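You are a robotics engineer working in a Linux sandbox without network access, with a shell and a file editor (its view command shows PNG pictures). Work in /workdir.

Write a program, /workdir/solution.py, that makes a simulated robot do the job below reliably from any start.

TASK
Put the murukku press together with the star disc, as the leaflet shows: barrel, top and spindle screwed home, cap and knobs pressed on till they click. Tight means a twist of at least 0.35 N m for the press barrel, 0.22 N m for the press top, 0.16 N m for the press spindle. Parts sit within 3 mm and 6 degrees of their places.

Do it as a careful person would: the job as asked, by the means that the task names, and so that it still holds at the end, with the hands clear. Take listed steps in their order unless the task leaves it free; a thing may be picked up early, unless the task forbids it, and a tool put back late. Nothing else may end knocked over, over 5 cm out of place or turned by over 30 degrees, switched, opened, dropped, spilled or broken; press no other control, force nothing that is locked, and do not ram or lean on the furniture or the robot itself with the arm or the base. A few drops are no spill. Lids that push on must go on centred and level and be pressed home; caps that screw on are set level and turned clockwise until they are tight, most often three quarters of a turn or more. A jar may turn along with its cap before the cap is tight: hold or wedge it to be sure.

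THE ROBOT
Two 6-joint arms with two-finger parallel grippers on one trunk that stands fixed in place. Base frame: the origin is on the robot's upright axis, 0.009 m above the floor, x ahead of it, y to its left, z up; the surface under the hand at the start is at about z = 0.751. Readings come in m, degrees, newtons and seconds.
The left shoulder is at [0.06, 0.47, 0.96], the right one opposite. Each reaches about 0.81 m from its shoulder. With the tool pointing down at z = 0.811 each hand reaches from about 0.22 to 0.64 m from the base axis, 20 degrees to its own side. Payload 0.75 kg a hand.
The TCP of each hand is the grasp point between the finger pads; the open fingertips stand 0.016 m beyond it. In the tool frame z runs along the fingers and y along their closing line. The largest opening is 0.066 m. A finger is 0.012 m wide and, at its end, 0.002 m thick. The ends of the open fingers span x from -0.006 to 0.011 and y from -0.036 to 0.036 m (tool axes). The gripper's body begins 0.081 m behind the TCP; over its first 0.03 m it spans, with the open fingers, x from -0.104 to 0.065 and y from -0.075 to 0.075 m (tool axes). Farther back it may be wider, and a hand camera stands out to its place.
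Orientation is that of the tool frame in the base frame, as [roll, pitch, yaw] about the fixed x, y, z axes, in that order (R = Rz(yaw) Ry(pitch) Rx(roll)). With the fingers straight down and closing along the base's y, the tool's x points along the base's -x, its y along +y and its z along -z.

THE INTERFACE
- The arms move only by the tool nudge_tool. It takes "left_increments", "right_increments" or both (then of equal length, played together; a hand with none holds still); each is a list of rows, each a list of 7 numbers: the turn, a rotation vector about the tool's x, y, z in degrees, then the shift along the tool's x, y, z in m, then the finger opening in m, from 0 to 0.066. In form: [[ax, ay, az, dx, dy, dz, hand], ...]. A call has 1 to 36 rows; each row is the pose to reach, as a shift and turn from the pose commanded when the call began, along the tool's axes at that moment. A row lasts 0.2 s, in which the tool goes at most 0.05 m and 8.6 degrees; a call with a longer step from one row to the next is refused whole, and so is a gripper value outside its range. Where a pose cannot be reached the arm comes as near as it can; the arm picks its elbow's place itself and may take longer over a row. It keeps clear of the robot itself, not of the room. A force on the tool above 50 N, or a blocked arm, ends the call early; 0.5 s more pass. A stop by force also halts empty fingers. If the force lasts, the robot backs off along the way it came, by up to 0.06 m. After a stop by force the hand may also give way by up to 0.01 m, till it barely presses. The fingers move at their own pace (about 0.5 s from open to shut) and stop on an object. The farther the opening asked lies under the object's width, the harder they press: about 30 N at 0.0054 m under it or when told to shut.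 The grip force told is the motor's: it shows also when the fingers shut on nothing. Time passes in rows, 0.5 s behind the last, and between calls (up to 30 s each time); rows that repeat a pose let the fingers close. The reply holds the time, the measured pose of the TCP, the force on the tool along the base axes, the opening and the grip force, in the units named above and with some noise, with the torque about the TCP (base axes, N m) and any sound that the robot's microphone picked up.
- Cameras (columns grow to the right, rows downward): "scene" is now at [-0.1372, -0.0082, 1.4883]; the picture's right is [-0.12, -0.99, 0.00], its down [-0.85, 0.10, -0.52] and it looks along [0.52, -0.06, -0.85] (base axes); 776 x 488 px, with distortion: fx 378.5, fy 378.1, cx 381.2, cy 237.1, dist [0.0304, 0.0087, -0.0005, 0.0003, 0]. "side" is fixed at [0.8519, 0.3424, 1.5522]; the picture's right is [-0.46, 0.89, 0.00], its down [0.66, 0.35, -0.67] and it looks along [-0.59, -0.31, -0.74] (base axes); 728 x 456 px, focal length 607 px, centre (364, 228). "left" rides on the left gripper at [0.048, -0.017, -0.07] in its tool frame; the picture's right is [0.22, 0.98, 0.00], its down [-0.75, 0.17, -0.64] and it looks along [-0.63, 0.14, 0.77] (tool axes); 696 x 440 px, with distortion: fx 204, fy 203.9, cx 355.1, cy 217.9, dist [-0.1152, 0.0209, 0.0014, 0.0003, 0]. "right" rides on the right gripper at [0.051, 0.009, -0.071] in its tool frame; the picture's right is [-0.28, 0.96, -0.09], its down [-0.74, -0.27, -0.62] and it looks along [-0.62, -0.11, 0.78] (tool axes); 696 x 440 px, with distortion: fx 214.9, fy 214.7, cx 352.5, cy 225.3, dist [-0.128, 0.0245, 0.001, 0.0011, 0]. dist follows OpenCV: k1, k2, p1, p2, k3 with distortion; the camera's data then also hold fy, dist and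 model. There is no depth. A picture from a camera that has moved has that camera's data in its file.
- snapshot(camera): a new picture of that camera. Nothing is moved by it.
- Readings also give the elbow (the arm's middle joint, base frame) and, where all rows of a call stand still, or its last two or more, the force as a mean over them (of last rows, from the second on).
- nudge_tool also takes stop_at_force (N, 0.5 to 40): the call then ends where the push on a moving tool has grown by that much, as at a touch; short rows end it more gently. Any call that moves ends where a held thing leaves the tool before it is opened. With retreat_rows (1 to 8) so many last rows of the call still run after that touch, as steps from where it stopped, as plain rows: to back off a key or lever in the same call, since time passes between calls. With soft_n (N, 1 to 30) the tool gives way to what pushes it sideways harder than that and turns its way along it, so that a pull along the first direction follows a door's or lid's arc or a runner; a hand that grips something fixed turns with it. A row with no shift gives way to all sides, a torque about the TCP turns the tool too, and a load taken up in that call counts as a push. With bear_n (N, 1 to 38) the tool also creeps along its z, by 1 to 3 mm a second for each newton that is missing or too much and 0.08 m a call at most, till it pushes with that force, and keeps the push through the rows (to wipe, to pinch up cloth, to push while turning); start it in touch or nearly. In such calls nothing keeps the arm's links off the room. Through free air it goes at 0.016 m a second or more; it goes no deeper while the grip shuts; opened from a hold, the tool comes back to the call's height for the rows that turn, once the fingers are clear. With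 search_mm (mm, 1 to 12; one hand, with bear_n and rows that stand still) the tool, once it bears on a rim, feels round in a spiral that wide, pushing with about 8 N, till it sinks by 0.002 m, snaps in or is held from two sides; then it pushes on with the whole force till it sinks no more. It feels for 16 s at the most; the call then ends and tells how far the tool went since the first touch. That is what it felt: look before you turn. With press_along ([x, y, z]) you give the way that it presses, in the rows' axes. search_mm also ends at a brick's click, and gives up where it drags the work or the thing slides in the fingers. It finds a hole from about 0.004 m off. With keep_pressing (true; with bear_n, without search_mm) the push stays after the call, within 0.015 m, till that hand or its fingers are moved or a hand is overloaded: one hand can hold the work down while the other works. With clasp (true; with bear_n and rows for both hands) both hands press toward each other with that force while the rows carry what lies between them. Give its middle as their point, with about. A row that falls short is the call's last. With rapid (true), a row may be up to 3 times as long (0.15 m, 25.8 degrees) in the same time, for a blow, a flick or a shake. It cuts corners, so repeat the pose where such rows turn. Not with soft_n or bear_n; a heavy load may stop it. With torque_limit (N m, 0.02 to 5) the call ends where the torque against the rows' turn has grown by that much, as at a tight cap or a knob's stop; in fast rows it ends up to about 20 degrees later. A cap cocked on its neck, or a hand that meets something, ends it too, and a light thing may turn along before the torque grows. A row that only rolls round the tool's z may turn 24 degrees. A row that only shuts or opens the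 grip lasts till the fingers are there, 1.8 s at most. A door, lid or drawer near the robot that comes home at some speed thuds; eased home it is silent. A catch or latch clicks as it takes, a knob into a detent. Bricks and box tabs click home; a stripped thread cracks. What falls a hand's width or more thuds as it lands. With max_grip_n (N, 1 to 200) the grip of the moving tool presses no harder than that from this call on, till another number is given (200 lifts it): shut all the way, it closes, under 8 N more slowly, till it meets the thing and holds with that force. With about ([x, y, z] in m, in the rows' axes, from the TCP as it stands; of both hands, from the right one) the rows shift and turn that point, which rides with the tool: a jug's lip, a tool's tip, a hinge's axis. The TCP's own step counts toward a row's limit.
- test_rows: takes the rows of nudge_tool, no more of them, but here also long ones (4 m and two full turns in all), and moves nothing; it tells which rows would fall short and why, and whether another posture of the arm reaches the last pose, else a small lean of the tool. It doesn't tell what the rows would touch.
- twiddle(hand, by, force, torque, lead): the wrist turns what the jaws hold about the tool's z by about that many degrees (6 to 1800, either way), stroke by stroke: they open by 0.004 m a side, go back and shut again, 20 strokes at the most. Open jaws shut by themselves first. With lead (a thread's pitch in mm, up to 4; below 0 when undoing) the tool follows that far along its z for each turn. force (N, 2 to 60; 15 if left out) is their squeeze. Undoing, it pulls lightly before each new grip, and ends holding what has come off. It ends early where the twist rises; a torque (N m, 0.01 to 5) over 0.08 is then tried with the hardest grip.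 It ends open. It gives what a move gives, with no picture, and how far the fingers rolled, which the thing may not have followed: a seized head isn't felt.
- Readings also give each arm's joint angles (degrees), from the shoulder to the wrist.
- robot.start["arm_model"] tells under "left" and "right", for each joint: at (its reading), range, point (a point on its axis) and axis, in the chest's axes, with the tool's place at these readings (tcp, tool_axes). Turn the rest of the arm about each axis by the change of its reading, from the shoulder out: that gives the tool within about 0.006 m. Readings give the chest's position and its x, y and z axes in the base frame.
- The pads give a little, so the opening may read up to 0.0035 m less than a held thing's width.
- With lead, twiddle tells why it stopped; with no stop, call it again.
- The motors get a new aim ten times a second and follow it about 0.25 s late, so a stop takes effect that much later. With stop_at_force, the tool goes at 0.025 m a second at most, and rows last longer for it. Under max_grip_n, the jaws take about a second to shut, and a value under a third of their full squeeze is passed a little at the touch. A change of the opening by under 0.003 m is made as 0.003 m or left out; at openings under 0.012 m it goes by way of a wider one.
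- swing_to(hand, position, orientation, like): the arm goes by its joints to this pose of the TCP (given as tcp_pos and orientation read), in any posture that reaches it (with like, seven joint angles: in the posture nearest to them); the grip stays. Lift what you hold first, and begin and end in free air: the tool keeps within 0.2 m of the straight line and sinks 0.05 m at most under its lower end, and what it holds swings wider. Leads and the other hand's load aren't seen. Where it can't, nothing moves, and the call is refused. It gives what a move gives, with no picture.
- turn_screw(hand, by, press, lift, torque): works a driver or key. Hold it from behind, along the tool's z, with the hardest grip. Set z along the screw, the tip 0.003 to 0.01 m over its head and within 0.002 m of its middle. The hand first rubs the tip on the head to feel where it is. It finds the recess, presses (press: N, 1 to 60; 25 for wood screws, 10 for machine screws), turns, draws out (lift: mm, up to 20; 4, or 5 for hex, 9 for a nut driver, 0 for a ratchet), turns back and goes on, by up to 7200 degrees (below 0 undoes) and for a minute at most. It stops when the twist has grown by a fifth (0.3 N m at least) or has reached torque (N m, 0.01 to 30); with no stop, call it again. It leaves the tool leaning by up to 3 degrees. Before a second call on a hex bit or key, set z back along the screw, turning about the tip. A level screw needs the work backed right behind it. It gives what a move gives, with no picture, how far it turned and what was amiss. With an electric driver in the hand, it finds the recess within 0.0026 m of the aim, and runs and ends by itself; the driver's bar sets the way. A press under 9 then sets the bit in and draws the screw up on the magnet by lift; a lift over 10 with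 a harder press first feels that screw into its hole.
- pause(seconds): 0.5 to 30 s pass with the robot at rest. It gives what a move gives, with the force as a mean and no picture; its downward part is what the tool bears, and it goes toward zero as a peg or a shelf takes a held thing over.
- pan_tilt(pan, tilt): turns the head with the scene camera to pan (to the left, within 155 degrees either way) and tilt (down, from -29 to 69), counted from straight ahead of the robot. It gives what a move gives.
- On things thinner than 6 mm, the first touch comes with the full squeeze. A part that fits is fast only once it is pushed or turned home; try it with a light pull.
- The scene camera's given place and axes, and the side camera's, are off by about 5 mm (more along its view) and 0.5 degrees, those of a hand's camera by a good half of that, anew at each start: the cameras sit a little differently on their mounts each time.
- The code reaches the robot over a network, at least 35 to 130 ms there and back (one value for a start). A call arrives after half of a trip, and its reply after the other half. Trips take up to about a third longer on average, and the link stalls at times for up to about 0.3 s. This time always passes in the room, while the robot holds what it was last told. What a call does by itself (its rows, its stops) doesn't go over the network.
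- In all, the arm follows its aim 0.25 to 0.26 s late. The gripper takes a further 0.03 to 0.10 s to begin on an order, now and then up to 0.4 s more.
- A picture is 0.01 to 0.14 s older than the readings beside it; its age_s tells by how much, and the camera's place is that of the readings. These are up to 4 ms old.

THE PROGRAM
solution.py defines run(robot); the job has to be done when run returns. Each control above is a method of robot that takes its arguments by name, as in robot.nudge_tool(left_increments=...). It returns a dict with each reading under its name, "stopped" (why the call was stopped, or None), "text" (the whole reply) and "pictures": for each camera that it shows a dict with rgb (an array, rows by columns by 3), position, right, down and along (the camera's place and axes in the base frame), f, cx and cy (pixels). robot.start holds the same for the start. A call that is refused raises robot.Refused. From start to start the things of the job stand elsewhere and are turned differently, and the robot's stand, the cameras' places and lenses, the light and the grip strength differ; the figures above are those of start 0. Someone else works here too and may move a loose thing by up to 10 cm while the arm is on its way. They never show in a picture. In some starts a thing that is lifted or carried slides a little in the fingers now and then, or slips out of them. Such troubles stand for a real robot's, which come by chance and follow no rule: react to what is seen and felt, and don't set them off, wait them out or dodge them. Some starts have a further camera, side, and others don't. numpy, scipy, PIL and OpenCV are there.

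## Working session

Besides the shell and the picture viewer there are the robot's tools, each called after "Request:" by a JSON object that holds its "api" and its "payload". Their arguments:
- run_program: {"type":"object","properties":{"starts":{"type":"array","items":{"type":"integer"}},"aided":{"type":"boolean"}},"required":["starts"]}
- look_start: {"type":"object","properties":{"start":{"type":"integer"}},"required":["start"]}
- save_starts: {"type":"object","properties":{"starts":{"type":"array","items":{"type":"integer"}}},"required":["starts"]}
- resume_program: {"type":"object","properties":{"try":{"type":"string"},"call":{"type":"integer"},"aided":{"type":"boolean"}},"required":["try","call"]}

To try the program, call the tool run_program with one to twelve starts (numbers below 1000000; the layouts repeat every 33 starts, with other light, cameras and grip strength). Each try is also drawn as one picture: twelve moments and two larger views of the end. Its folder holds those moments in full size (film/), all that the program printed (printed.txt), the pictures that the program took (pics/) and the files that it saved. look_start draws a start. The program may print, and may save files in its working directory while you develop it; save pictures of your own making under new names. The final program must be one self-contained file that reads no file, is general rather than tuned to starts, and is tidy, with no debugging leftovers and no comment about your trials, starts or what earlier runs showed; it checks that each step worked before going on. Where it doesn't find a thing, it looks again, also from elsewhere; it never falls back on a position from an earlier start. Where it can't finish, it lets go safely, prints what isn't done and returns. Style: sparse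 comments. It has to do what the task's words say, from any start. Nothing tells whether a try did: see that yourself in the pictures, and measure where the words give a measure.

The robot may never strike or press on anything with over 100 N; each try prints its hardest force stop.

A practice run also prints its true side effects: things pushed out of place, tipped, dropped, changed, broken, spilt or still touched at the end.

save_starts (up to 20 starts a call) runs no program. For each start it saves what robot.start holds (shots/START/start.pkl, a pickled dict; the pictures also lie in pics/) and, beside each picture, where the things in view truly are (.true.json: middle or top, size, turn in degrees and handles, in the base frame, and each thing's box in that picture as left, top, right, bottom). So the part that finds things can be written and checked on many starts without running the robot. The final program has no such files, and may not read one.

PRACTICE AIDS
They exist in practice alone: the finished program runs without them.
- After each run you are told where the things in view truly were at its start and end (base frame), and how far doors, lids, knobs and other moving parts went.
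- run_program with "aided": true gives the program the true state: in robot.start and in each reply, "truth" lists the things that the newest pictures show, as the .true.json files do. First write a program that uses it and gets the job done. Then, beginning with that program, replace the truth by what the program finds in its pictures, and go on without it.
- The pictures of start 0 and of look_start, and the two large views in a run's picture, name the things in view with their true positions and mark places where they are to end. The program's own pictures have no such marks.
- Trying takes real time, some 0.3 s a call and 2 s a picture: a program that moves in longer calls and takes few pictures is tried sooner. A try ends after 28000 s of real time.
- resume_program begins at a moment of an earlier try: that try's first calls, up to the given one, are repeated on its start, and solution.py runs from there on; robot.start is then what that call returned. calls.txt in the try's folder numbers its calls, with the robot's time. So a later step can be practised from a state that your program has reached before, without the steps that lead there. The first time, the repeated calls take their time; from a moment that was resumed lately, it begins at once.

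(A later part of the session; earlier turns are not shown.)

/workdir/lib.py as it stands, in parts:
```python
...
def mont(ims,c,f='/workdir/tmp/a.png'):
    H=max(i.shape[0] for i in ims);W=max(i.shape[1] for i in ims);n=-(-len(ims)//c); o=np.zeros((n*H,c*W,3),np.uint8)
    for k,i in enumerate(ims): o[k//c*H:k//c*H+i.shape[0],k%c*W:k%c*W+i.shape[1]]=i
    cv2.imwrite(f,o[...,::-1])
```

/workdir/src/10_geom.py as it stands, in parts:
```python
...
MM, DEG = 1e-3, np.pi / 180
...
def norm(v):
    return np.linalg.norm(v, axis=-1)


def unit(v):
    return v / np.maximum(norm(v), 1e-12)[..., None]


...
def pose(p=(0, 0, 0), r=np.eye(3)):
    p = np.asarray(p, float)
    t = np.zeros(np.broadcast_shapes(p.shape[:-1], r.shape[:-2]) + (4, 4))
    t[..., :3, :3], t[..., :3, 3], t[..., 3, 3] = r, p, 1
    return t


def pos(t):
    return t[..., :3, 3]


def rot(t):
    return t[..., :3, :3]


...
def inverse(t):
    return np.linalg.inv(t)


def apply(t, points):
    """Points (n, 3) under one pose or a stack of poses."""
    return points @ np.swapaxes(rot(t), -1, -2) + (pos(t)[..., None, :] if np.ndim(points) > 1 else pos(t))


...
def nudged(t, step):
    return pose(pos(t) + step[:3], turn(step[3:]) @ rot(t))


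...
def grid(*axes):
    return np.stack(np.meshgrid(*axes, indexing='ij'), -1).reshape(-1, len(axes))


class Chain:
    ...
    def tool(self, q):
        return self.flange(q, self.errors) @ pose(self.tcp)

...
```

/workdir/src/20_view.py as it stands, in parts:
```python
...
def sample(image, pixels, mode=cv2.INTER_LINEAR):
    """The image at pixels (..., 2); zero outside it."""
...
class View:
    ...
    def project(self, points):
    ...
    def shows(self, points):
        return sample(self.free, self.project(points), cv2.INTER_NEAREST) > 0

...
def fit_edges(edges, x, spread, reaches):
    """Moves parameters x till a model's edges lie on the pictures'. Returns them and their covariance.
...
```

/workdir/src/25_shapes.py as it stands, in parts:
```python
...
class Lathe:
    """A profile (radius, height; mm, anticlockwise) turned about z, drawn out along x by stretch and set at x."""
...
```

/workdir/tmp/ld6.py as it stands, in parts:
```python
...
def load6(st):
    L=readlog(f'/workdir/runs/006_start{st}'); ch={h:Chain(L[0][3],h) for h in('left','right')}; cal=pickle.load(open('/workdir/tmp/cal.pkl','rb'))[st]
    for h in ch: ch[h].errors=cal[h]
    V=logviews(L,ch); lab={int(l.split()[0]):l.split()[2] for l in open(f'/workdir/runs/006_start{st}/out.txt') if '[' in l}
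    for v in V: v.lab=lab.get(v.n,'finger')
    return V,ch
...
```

View /workdir/tmp/a.png

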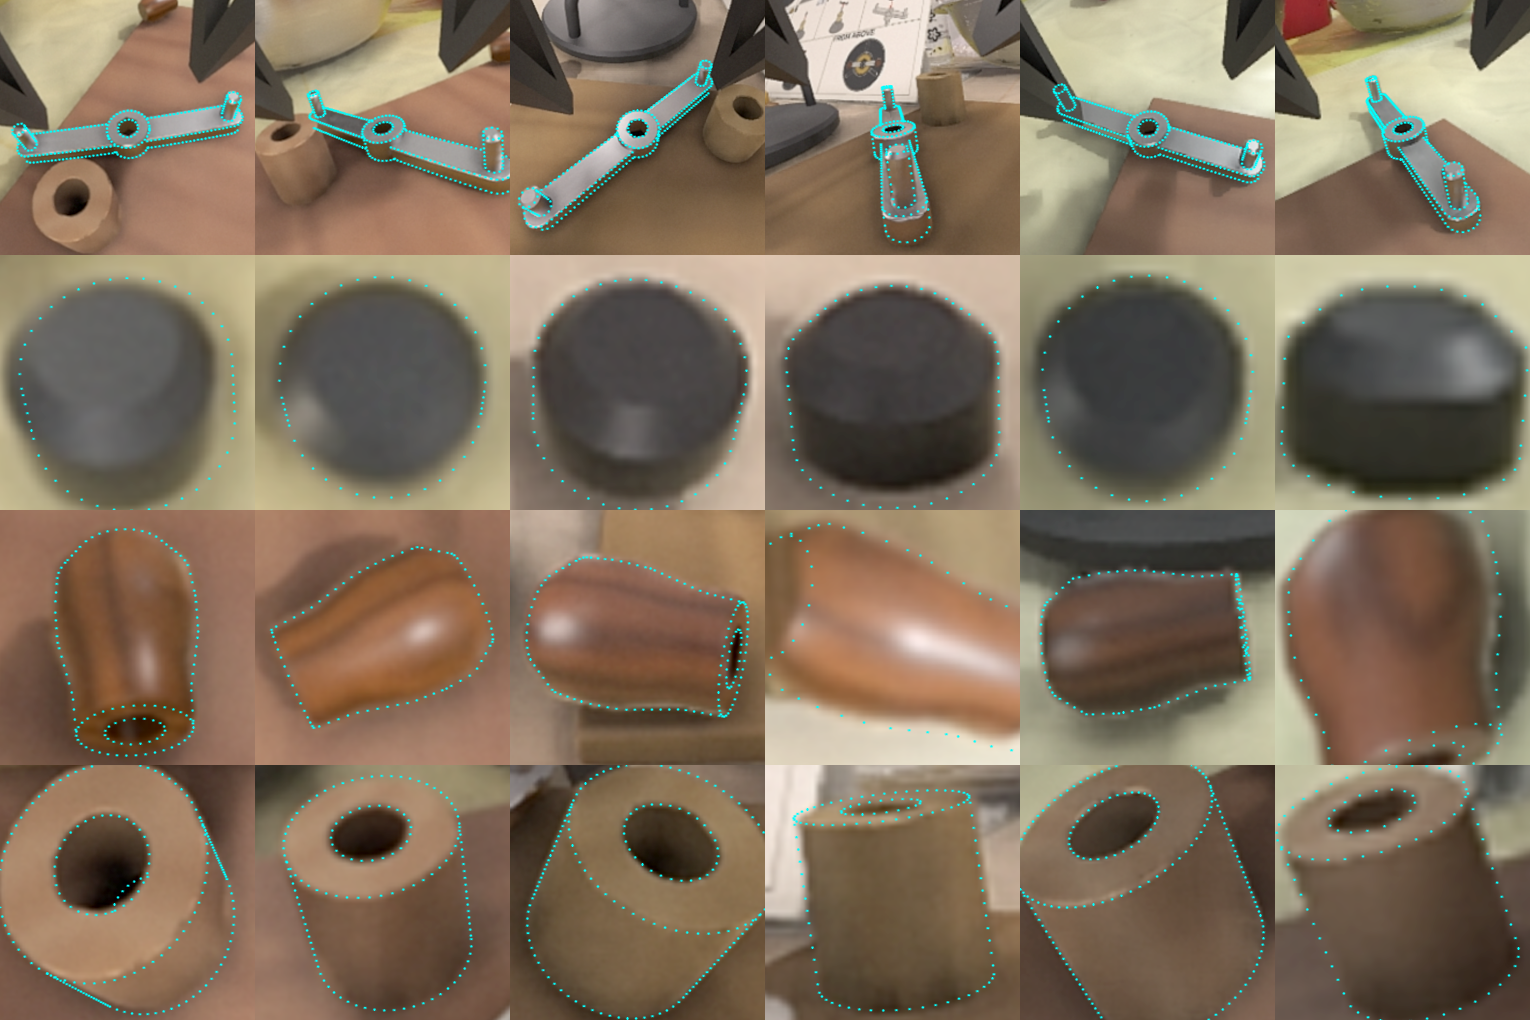

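```bash
cd /workdir; cat > src/26_parts.py <<'E'
SHAPES = {
    'stand': [Lathe([(0, 0), (70, 0), (74.8, 3), (74.8, 11), (71.5, 14.2), (0, 14.2)]),
              Lathe([(18.3, 59.3), (33.8, 59.3), (33.8, 76), (25.5, 76), (25.5, 64.6), (18.3, 64.6)])],
    'disc': [Lathe([(0, 0), (23.5, 0), (23.9, 2.5), (0, 2.5)])],
    'barrel': [Lathe([(22, 0), (24.5, 0), (24.5, 11.6), (27.8, 11.6), (27.8, 17), (25, 17), (25, 75), (22, 75)])],
    'piston': [Lathe([(0, 0), (20, 0), (21.2, 1), (21.2, 8.3), (7, 8.3), (7, 57.3), (10, 57.3), (10, 72.2), (0, 72.2)])],
    'top': [Lathe([(25.7, 0), (28.8, 0), (28.8, 14.5), (26.9, 16), (13, 16), (13, 31.3), (12.1, 32), (6.1, 32),
                   (6.1, 12.3), (25.7, 12.3)])],
    'spindle': [Lathe([(0, 0), (4, 0), (5.4, 1.5), (5.4, 49.2), (11, 49.2), (11, 61), (5.4, 61), (5.4, 72.7),
                       (3.2, 72.7), (3.2, 79.7), (2, 81), (0, 81)])],
    'handle': [Lathe([(5.4, 0), (10.9, 0), (10.9, 12), (5.4, 12)]),
               Lathe([(0, 0.6), (6.8, 0.6), (6.8, 8), (0, 8)], stretch=54),
               Lathe([(0, 8), (3.4, 8), (3.4, 23), (2.6, 24), (0, 24)], x=53.1),
               Lathe([(0, 8), (3.4, 8), (3.4, 23), (2.6, 24), (0, 24)], x=-53.1)],
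    'cap': [Lathe([(4, 0), (8.8, 0), (8.8, 9), (6.1, 11.8), (0, 11.8), (0, 9), (4, 9)])],
    'knob': [Lathe([(4.3, 0), (8.5, 0), (8.8, 6.3), (11, 15.5), (11.4, 21.2), (11, 26.2), (7.8, 30.8), (0, 30.8),
                    (0, 17), (4.3, 17)])],
    'holder': [Lathe([(6.7, 0), (14.8, 0), (14.8, 30), (6.7, 30)])],
}
E
cat > tmp/f2.py <<'E'
from tmp.ld6 import *
VV=[]
for st in range(3):
    V,ch=load6(st)
    for i,v in enumerate(V[:12]): v.pose=inverse(v.chain.tool(v.q))@v.pose; v.k=2*st+i//6; VV.append(v)
P1=np.array([(-2,0,15),(8,0,15),(-2,2,15),(8,2,15),(-25,7.5,-55),(24,6.5,-45),(-25,22,-55),(24,22,-45)])*MM
a=np.arange(0,360,30)*DEG
def hulls(g):
    p1=g[:24].reshape(8,3); cx,cz,r,y0,y1=g[24:29]; p2=np.array([(cx+r*np.cos(t),y,cz+r*np.sin(t)) for t in a for y in(y0,y1)])
    x0,x1,y2,y3,z0,y4,x2=g[29:36]; p3=np.array([(x0,y2,z0),(x1,y2,z0),(x0,y3,z0),(x1,y3,z0),(x0,y2+.002,-.085),(x2,y2+.002,-.085),(x0,y4,-.085),(x2,y4,-.085)])
    return p1,p2,p3
g0=np.r_[P1.ravel(),np.array([18,-54,11,7,27,-24,21,7.5,26,-58,30,21])*MM]; n=len(g0)
def world(x,v,s):
    d=x[n+6*v.k:n+6*v.k+6]; return [apply(nudged(pose(),d),(h+Y*v.opening/2)*[1,s,1]) for h in hulls(x)]
def outline(v,h):
    c=(h-pos(v.pose))@rot(v.pose); return cv2.convexHull(np.float32(c[:,:2]/np.maximum(c[:,2:],1e-3)),returnPoints=False)[:,0]
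def edges(x0):
    for v in VV:
        H={(s,j):h for s in(1,-1) for j,h in enumerate(world(x0,v,s))}; M={}; S={}
        for key,h in H.items():
            o=outline(v,h); pr=list(zip(o,np.roll(o,1))); S[key]=np.array([(i,j,f) for i,j in pr for m in [int(norm(h[i]-h[j])/.0016)+1] for f in 1-(np.arange(m)+.5)/m]); i,j,f=S[key].T; i=i.astype(int); j=j.astype(int)
            u=v.project(h[i]*(1-f[:,None])+h[j]*f[:,None]); M[key]=cv2.fillPoly(np.zeros((440,696),np.uint8),[np.int32(u[u[:,0]>-5e3])],1)
        for key,h in H.items():
            i,j,f=S[key].T; i=i.astype(int); j=j.astype(int); f=f[:,None]; p=h[i]*(1-f)+h[j]*f; u=v.project(p)
            ok=v.shows(p)&(sample(cv2.dilate(sum(m for k,m in M.items() if k!=key),np.ones((5,5))),u,0)==0)
            if key[1]==0: ok&=(p[:,2]>-.045)&((p[:,0]<0)|(p[:,2]>-.03))
            i,j,f=i[ok],j[ok],f[ok]
            def place(x): h=world(x,v,key[0])[key[1]]; return h[i]*(1-f)+h[j]*f
            v.pts=getattr(v,'pts',{}); v.pts[key]=u[ok]
            yield v,place,unit(h[i]-h[j])
for v in VV:
    v.orig=v.rgb; bg=cv2.dilate(v.rgb,np.ones((25,25))).astype(float); v.rgb=np.uint8(np.clip(v.rgb,70,255))
VV=[v for v in VV if v.opening>.03 and abs(v.opening-.05)>.005 or abs(v.opening-.01)<.002]
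x=np.r_[g0,np.zeros(36)]
for k in range(6):
    v=[v for v in VV if v.k==k][0]; G=grid(*[np.arange(-9,9.1,.6)*MM]*3); sc=0; dark=cv2.GaussianBlur(np.float32(v.orig.min(2)<100),(0,0),1.5)
    for s in(1,-1):
        h=world(x,v,s)[0]; f=np.linspace(.02,.5,15)[:,None]
        for i,j,d in((0,4,[-1,0,0]),(3,7,[1,0,0]),(0,1,[0,0,2])):
            p=h[i]+(h[j]-h[i])*f*(2 if j==1 else 1)+G[:,None]; d=np.array(d)*MM; sc=sc+(sample(dark,v.project(p-d))-sample(dark,v.project(p+d))).mean(1)
    x[n+6*k:n+6*k+3]=G[sc.argmax()]
sg=np.full(n,2*MM); sg[[14,17,20,23]]=1e-6; sg[[0,2]]=1e-5; sg[[1,3,4,5,6,7,8,9,10,11]]=.4*MM
x,cov=fit_edges(edges,x,np.r_[sg,np.tile([4*MM]*3+[.3*DEG]*3,6)],[12,8,5,3,2,1.5])
print((x[:24]/MM).reshape(8,3).round(2).tolist(),x[24:n]/MM)
for k in range(6): print(x[n+6*k:n+6*k+6]/np.r_[[MM]*3,[DEG]*3],[v for v in VV if v.k==k][0].chain.errors[9:]/np.r_[[MM]*3,DEG,DEG])
ims=[]
for v in VV[:6]:
    im=(255*(v.orig/255.)**.55).astype(np.uint8)
    for u in np.vstack(list(v.pts.values())): cv2.circle(im,tuple(np.int32(u*16)),14,(255,0,0),-1,cv2.LINE_AA,4)
    ims.append(im[::-1,::-1][:330])
mont(ims,2)
E
time python3 -m tmp.f2
```

```text
[[-2.0, -0.08, 15.0], [8.2, -0.05, 15.0], [-2.0, 2.0, 15.0], [7.91, 1.98, 15.06], [-26.97, 6.97, -55.0], [23.79, 6.8, -45.0], [-25.0, 22.0, -55.0], [20.22, 28.14, -45.0]] [ 16.69 -50.57  10.42   7.74  26.81 -19.11  18.73   7.32  27.15 -60.49  27.14  18.72]
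[-0.21  0.77  0.65 -0.08  0.18  0.2 ] [-4.99  2.33  1.19 -0.15  0.08]
[-0.44  0.33  0.86 -0.23 -0.06 -0.48] [ 2.47 -0.95 -3.08 -0.08 -0.3 ]
[ 0.29  1.03  0.82 -0.01  0.08  0.02] [ 3.9   1.49 -4.24 -0.22  0.04]
[-0.11  0.23  1.71 -0.27 -0.04 -0.31] [-3.54  0.36  0.94 -0.18 -0.29]
[-0.09  0.85  1.01 -0.12  0.05 -0.31] [ 1.    0.68 -7.67  0.11 -0.02]
[-1.04  0.45  0.99  0.11  0.05 -0.01] [ 4.18  2.89 -3.4   0.25 -0.06]
real	0m10.801s
user	0m10.912s
sys	0m0.681s
```

View /workdir/tmp/a.png

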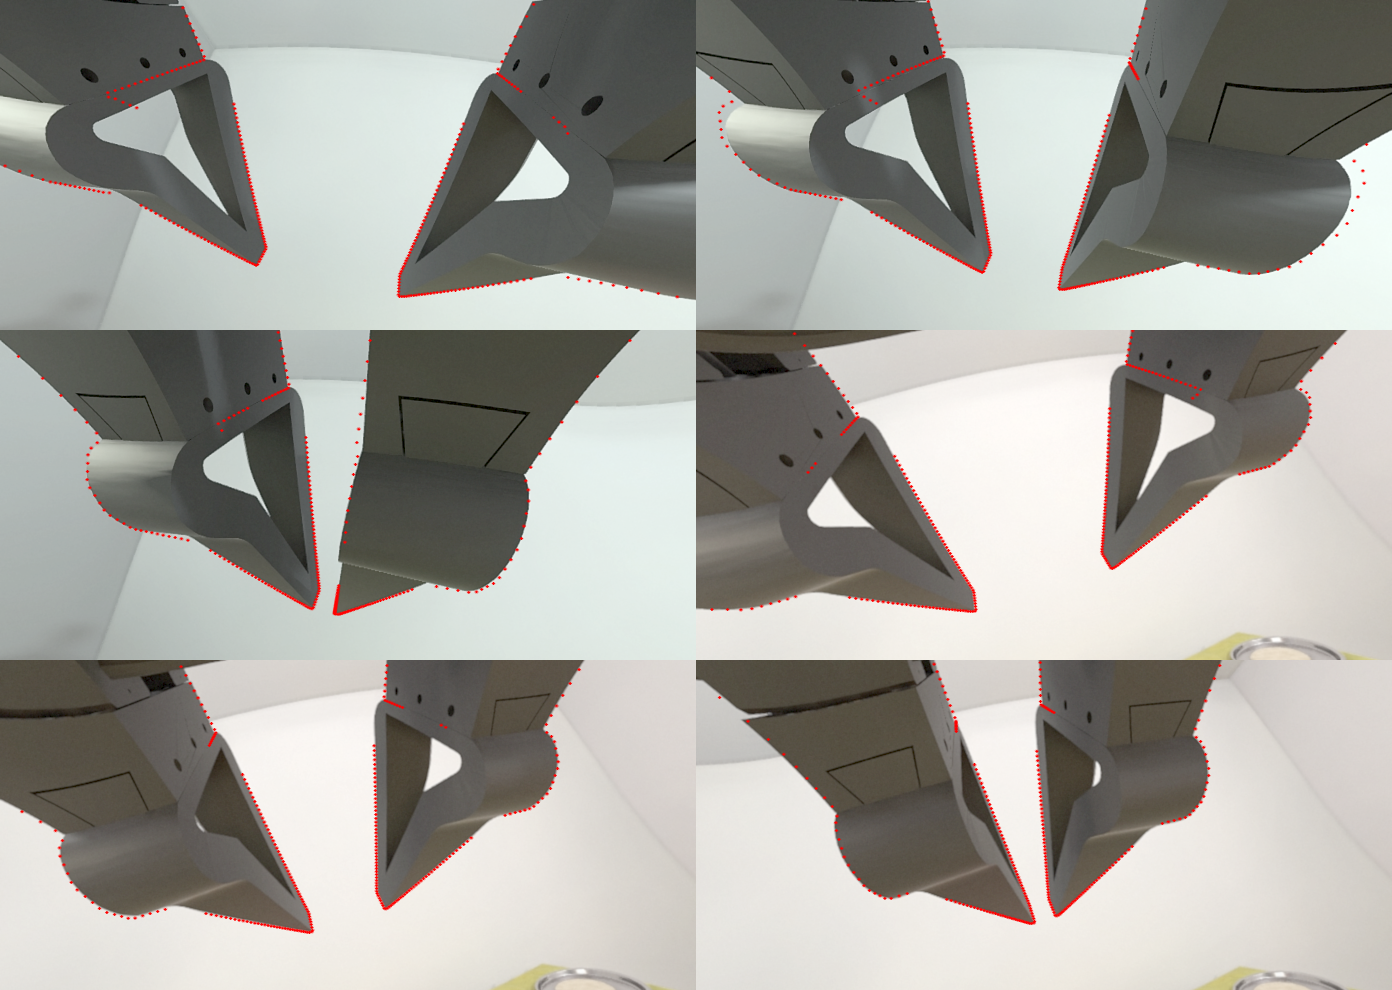

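```bash
cd /workdir && ls . src dev tmp runs && wc -l src/* dev/* lib.py && cat src/10_geom.py src/20_view.py
```

```text
.:
dev
exp_base.py
kin.py
lib.py
mont.py
off.py
pics
plot.py
runs
sfm.py
shots
solution.py
src
start0
tmp

dev:
e1.py
rec.py

runs:
002_start0
003_start0
003_start1
004_start0
005_start0
005_start1
005_start2
006_start0
006_start1
006_start2

src:
10_geom.py
20_view.py
25_shapes.py
26_parts.py
30_calib.py
40_arm.py

tmp:
a.png
b.png
cal.pkl
f1.py
f2.py
fit.py
fr.py
ld6.py
m0.png
m1.png
m2.png
m3.png
shape.py
shape2.py
t1.py
t2.py
tab.py
things.pkl
  176 src/10_geom.py
  113 src/20_view.py
  117 src/25_shapes.py
   19 src/26_parts.py
  136 src/30_calib.py
   96 src/40_arm.py
   25 dev/e1.py
   17 dev/rec.py
   25 lib.py
  724 total
"""Puts the murukku press together with two soft arms, by eye and by touch."""
from functools import cached_property

import cv2
import numpy as np
from scipy import ndimage, sparse
from scipy.sparse.csgraph import connected_components
from scipy.spatial.transform import Rotation

MM, DEG = 1e-3, np.pi / 180
X, Y, Z = np.eye(3)
DOWN = np.diag([-1.0, 1.0, -1.0])
WIDE = 0.066
ROUGH_TABLE = 0.758


class Trouble(Exception):
    """A step did not work; it may be tried again."""


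# ---------------------------------------------------------------- geometry

def norm(v):
    return np.linalg.norm(v, axis=-1)


def unit(v):
    return v / np.maximum(norm(v), 1e-12)[..., None]


def wrap(angle, period=2 * np.pi):
    return (angle + period / 2) % period - period / 2


def turn(vector):
    return Rotation.from_rotvec(vector).as_matrix()


def turn_of(matrix):
    return Rotation.from_matrix(matrix).as_rotvec()


def about(axis, angle):
    """Rotation matrices about coordinate axis 0, 1 or 2."""
    angle = np.asarray(angle, float)
    i, j = (axis + 1) % 3, (axis + 2) % 3
    m = np.zeros(angle.shape + (3, 3))
    m[..., axis, axis] = 1
    m[..., i, i] = m[..., j, j] = np.cos(angle)
    m[..., j, i] = np.sin(angle)
    m[..., i, j] = -m[..., j, i]
    return m


def skew(v):
    return np.cross(np.eye(3), v[..., None, :])


def pose(p=(0, 0, 0), r=np.eye(3)):
    p = np.asarray(p, float)
    t = np.zeros(np.broadcast_shapes(p.shape[:-1], r.shape[:-2]) + (4, 4))
    t[..., :3, :3], t[..., :3, 3], t[..., 3, 3] = r, p, 1
    return t


def pos(t):
    return t[..., :3, 3]


def rot(t):
    return t[..., :3, :3]


def axis_of(t):
    return t[..., :3, 2]


def inverse(t):
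    return np.linalg.inv(t)


def apply(t, points):
    """Points (n, 3) under one pose or a stack of poses."""
    return points @ np.swapaxes(rot(t), -1, -2) + (pos(t)[..., None, :] if np.ndim(points) > 1 else pos(t))


def shifted(t, by):
    return pose(pos(t) + by, rot(t))


def nudged(t, step):
    return pose(pos(t) + step[:3], turn(step[3:]) @ rot(t))


def step_between(a, b):
    return np.r_[pos(b) - pos(a), turn_of(rot(b) @ rot(a).T)]


def grid(*axes):
    return np.stack(np.meshgrid(*axes, indexing='ij'), -1).reshape(-1, len(axes))


class Chain:
    """An arm's kinematics, as it is read and as it truly is."""
    # joint zeros, base shift, camera shift, camera tilt
    SPREAD = np.r_[np.array([0.6, 0.4, 0.6, 3, 3, 3]) * DEG, [6 * MM] * 3, [5 * MM] * 3, [0.3 * DEG] * 2]

    def __init__(self, start, name):
        model = start['arm_model'][name]
        points = np.array(model['point'])
        upper = points[3] - points[1]
        self.name = name
        self.side = 1 if name == 'left' else -1
        self.signs = np.array([-self.side, 1, 1, -self.side, 1, -self.side])
        self.shoulder = points[1] + start['chest position']
        self.upper, self.fore = norm(upper), norm(points[5] - points[3])
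        self.hand = norm(model['tcp'] - points[5])
        ahead = about(2, -self.side * model['at'][0] * DEG) @ X
        self.crook = np.arctan2(upper @ ahead, upper[2]) - model['at'][1] * DEG
        self.limits = np.delete(model['range'], 2, 0) * DEG
        self.errors = np.zeros(len(self.SPREAD))
        self.tcp = np.zeros(3)

    def links(self, q):
        """Elbow, wrist and tool pose of the faultless arm."""
        base = about(2, q[..., 0])
        fore = base @ about(1, q[..., 1] + q[..., 2])
        r = fore @ about(2, q[..., 3]) @ about(1, q[..., 4]) @ about(2, q[..., 5])
        elbow = self.shoulder + self.upper * (base @ about(1, q[..., 1] + self.crook))[..., 2]
        wrist = elbow + self.fore * fore[..., 2]
        return elbow, wrist, pose(wrist + self.hand * r[..., 2], r)

    def nominal(self, q):
        return self.links(q)[2]

    def flange(self, q, errors):
        return shifted(self.nominal(q + errors[:6]), errors[6:9])

    def tool(self, q):
        return self.flange(q, self.errors) @ pose(self.tcp)

    def camera(self, q, read, errors):
        mount = inverse(self.nominal(q)) @ read
        return self.flange(q, errors) @ nudged(mount, np.r_[errors[9:], 0])

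    def jacobian(self, q):
        t = self.tool(q + np.vstack([np.zeros(6), 1e-5 * np.eye(6)]))
        return np.array([step_between(t[0], b) for b in t[1:]]).T / 1e-5

    def solve(self, t):
        """Joint readings that put the true tool at these poses; the elbow is straight where they are out of reach."""
        w = pos(t) - rot(t) @ (self.tcp + self.hand * Z) - self.errors[6:9] - self.shoulder
        a, b = self.upper, self.fore
        bend = np.arccos(np.clip((norm(w) ** 2 - a * a - b * b) / (2 * a * b), -1, 1))
        heading = np.arctan2(w[..., 1], w[..., 0])
        lift = np.arctan2(norm(w[..., :2]), w[..., 2]) - np.arctan2(b * np.sin(bend), a + b * np.cos(bend))
        m = np.swapaxes(about(2, heading) @ about(1, lift + bend), -1, -2) @ rot(t)
        q = [heading, lift - self.crook, bend + self.crook, np.arctan2(m[..., 1, 2], m[..., 0, 2]),
             np.arccos(np.clip(m[..., 2, 2], -1, 1)), np.arctan2(m[..., 2, 1], -m[..., 2, 0])]
        return np.stack(q, -1) - self.errors[:6]

    def slack(self, q):
        """How far the joints are from their stops, a straight elbow and a straight wrist."""
        low, high = self.limits.T.copy()
        low[2], low[4] = self.crook + 14 * DEG, 10 * DEG
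        return np.minimum(q - low, high - q).min(-1) - 3 * DEG

    def joints(self, reply):
        """The joint readings, made finer with the tool's reading."""
        q = np.delete(reply[self.name + '_joint angles'], 2) * self.signs * DEG
        read = pose(reply[self.name + '_tcp_pos'],
                    Rotation.from_euler('xyz', reply[self.name + '_orientation'], degrees=True).as_matrix())
        t = self.nominal(q + np.vstack([np.zeros(6), 1e-5 * np.eye(6)]))
        weight = np.r_[[15.0] * 3, [1.0] * 3]
        j = np.array([step_between(t[0], b) * weight for b in t[1:]]).T / 1e-5
        return q + np.linalg.solve(j.T @ j + np.eye(6), j.T @ (step_between(t[0], read) * weight))
# ---------------------------------------------------------------- pictures

def sample(image, pixels, mode=cv2.INTER_LINEAR):
    """The image at pixels (..., 2); zero outside it."""
    flat = np.asarray(pixels, np.float32).reshape(-1, 2)
    padded = np.zeros((len(flat) // 1024 + 1, 1024, 2), np.float32)
    padded.reshape(-1, 2)[:len(flat)] = flat
    out = cv2.remap(image, padded, None, mode)
    return out.reshape((-1,) + image.shape[2:])[:len(flat)].reshape(pixels.shape[:-1] + image.shape[2:])


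class View:
    """A picture with its camera."""

    def __init__(self, picture, chain=None, q=None, opening=None):
        self.rgb = np.ascontiguousarray(picture['rgb'], np.uint8)
        self.focal = np.array([picture['f'], picture.get('fy', picture['f'])], float)
        self.centre = np.array([picture['cx'], picture['cy']], float) - 0.5
        self.dist = np.array(picture.get('dist', np.zeros(5)), float)
        axes = np.array([picture['right'], picture['down'], picture['along']], float).T
        self.read = self.pose = pose(picture['position'], Rotation.from_matrix(axes).as_matrix())
        self.chain, self.q, self.opening = chain, q, opening
        self.free = np.ones(self.rgb.shape[:2], np.uint8)
        if chain:
            self.pose = chain.camera(q, self.read, chain.errors)

    def project(self, points):
        c = (points - pos(self.pose)) @ rot(self.pose)
        depth = np.maximum(c[..., 2], 1e-3)
        x, y = c[..., 0] / depth, c[..., 1] / depth
        k1, k2, p1, p2, k3 = self.dist
        r = x * x + y * y
        gain = 1 + r * (k1 + r * (k2 + r * k3))
        u = np.stack([x * gain + 2 * p1 * x * y + p2 * (r + 2 * x * x),
                      y * gain + 2 * p2 * x * y + p1 * (r + 2 * y * y)], -1) * self.focal + self.centre
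        return np.where(((depth < 0.004) | (r > 9))[..., None], -1e4, u)

    def rays(self, pixels):
        flat = ((np.asarray(pixels, float) - self.centre) / self.focal).reshape(-1, 1, 2)
        xy = cv2.undistortPointsIter(flat, np.eye(3), self.dist, None, None, (3, 30, 1e-6))[:, 0]
        return (unit(np.c_[xy, np.ones(len(xy))]) @ rot(self.pose).T).reshape(np.shape(pixels)[:-1] + (3,))

    def shows(self, points):
        return sample(self.free, self.project(points), cv2.INTER_NEAREST) > 0

    def scale_at(self, point):
        """Metres to a pixel."""
        return norm(point - pos(self.pose)) / self.focal[0]

    def normals(self, points, tangents):
        """The pixels of edge points, and the edges' normals there."""
        pixels = self.project(points)
        along = unit(self.project(points + 1e-4 * tangents) - pixels)
        return pixels, along[..., ::-1] * [1, -1]

    @cached_property
    def tone(self):
        return cv2.GaussianBlur(np.log(self.rgb.astype(np.float32) + 40), (0, 0), 0.5)

    @cached_property
    def grain(self):
        """Edge direction as a doubled angle, of length near 1 on a clear edge."""
        gx, gy = (cv2.Sobel(self.tone, -1, *d) / 8 for d in ((1, 0), (0, 1)))
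        xx, xy, yy = ((a * b).mean(2) for a, b in ((gx, gx), (gx, gy), (gy, gy)))
        level = 0.5 * (xx + yy) + 0.5 * cv2.dilate(xx + yy, np.ones((3, 3))) + 0.015 ** 2
        return np.dstack([xx - yy, 2 * xy]) / level[..., None]

    def edge_match(self, points, tangents):
        pixels, n = self.normals(points, tangents)
        grain = sample(self.grain, pixels)
        return grain[..., 0] * (n[..., 0] ** 2 - n[..., 1] ** 2) + grain[..., 1] * 2 * n[..., 0] * n[..., 1]

    def nearest_edges(self, pixels, normals, reach):
        """How far along each normal the likeliest edge lies, and how clear it is."""
        offsets = np.arange(-np.ceil(2 * reach + 2), np.ceil(2 * reach + 2) + 0.1, 0.5)
        line = pixels[:, None] + offsets[:, None] * normals[:, None]
        aside = normals[:, None, ::-1] * [1, -1]
        tone = sum(sample(self.tone, line + k * aside, cv2.INTER_CUBIC) for k in (-1, 0, 1)) / 3
        light = np.exp(tone)
        slope = np.sqrt(((light[:, 2:] - light[:, :-2]) ** 2).mean(2))
        before, here, after = slope[:, :-2], slope[:, 1:-1], slope[:, 2:]
        peak = (here >= before) & (here > after) & (sample(self.free, line[:, 2:-2], cv2.INTER_NEAREST) > 0)
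        where = offsets[2:-2] + 0.25 * (after - before) / np.maximum(2 * here - before - after, 1e-6) * peak
        contrast = here / light[:, 2:-2].mean(2)
        clear = peak * contrast ** 2 / (contrast ** 2 + 0.02 ** 2)
        best = np.arange(len(pixels)), np.argmax(clear * contrast ** 0.3 * np.exp(-0.5 * (where / reach) ** 2), 1)
        return where[best], clear[best]


def fit_edges(edges, x, spread, reaches):
    """Moves parameters x till a model's edges lie on the pictures'. Returns them and their covariance.

    edges(x) yields (view, place, tangents), where place(x) gives the edge points."""
    centre, spread = np.array(x, float), np.asarray(spread, float)
    x, cover = centre.copy(), np.diag(spread ** 2)
    for reach in reaches:
        rows, misses, weights = [np.zeros((0, len(x)))], [[]], [[]]
        for view, place, tangents in edges(x):
            if len(tangents):
                pixels, normals = view.normals(place(x), tangents)
                miss, weight = view.nearest_edges(pixels, normals, reach)
                moved = view.project(np.array([place(x + d) for d in np.diag(spread * 1e-3)]))
                rows.append(((moved - pixels) * normals).sum(2).T * 1e3)
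                misses.append(miss)
                weights.append(weight)
        rows, misses, weights = np.vstack(rows), np.concatenate(misses), np.concatenate(weights)
        step = np.zeros(len(x))
        for width in (1.0, 0.6, 0.4, 0.4):
            w = weights / (1 + ((misses - rows @ step) / max(reach * width, 0.6)) ** 2) ** 2
            inv = np.linalg.inv((rows.T * w) @ rows + np.eye(len(x)))
            step = inv @ ((rows.T * w) @ misses - (x - centre) / spread)
        x, cover = x + step * spread, inv * np.outer(spread, spread)
    return x, cover
```

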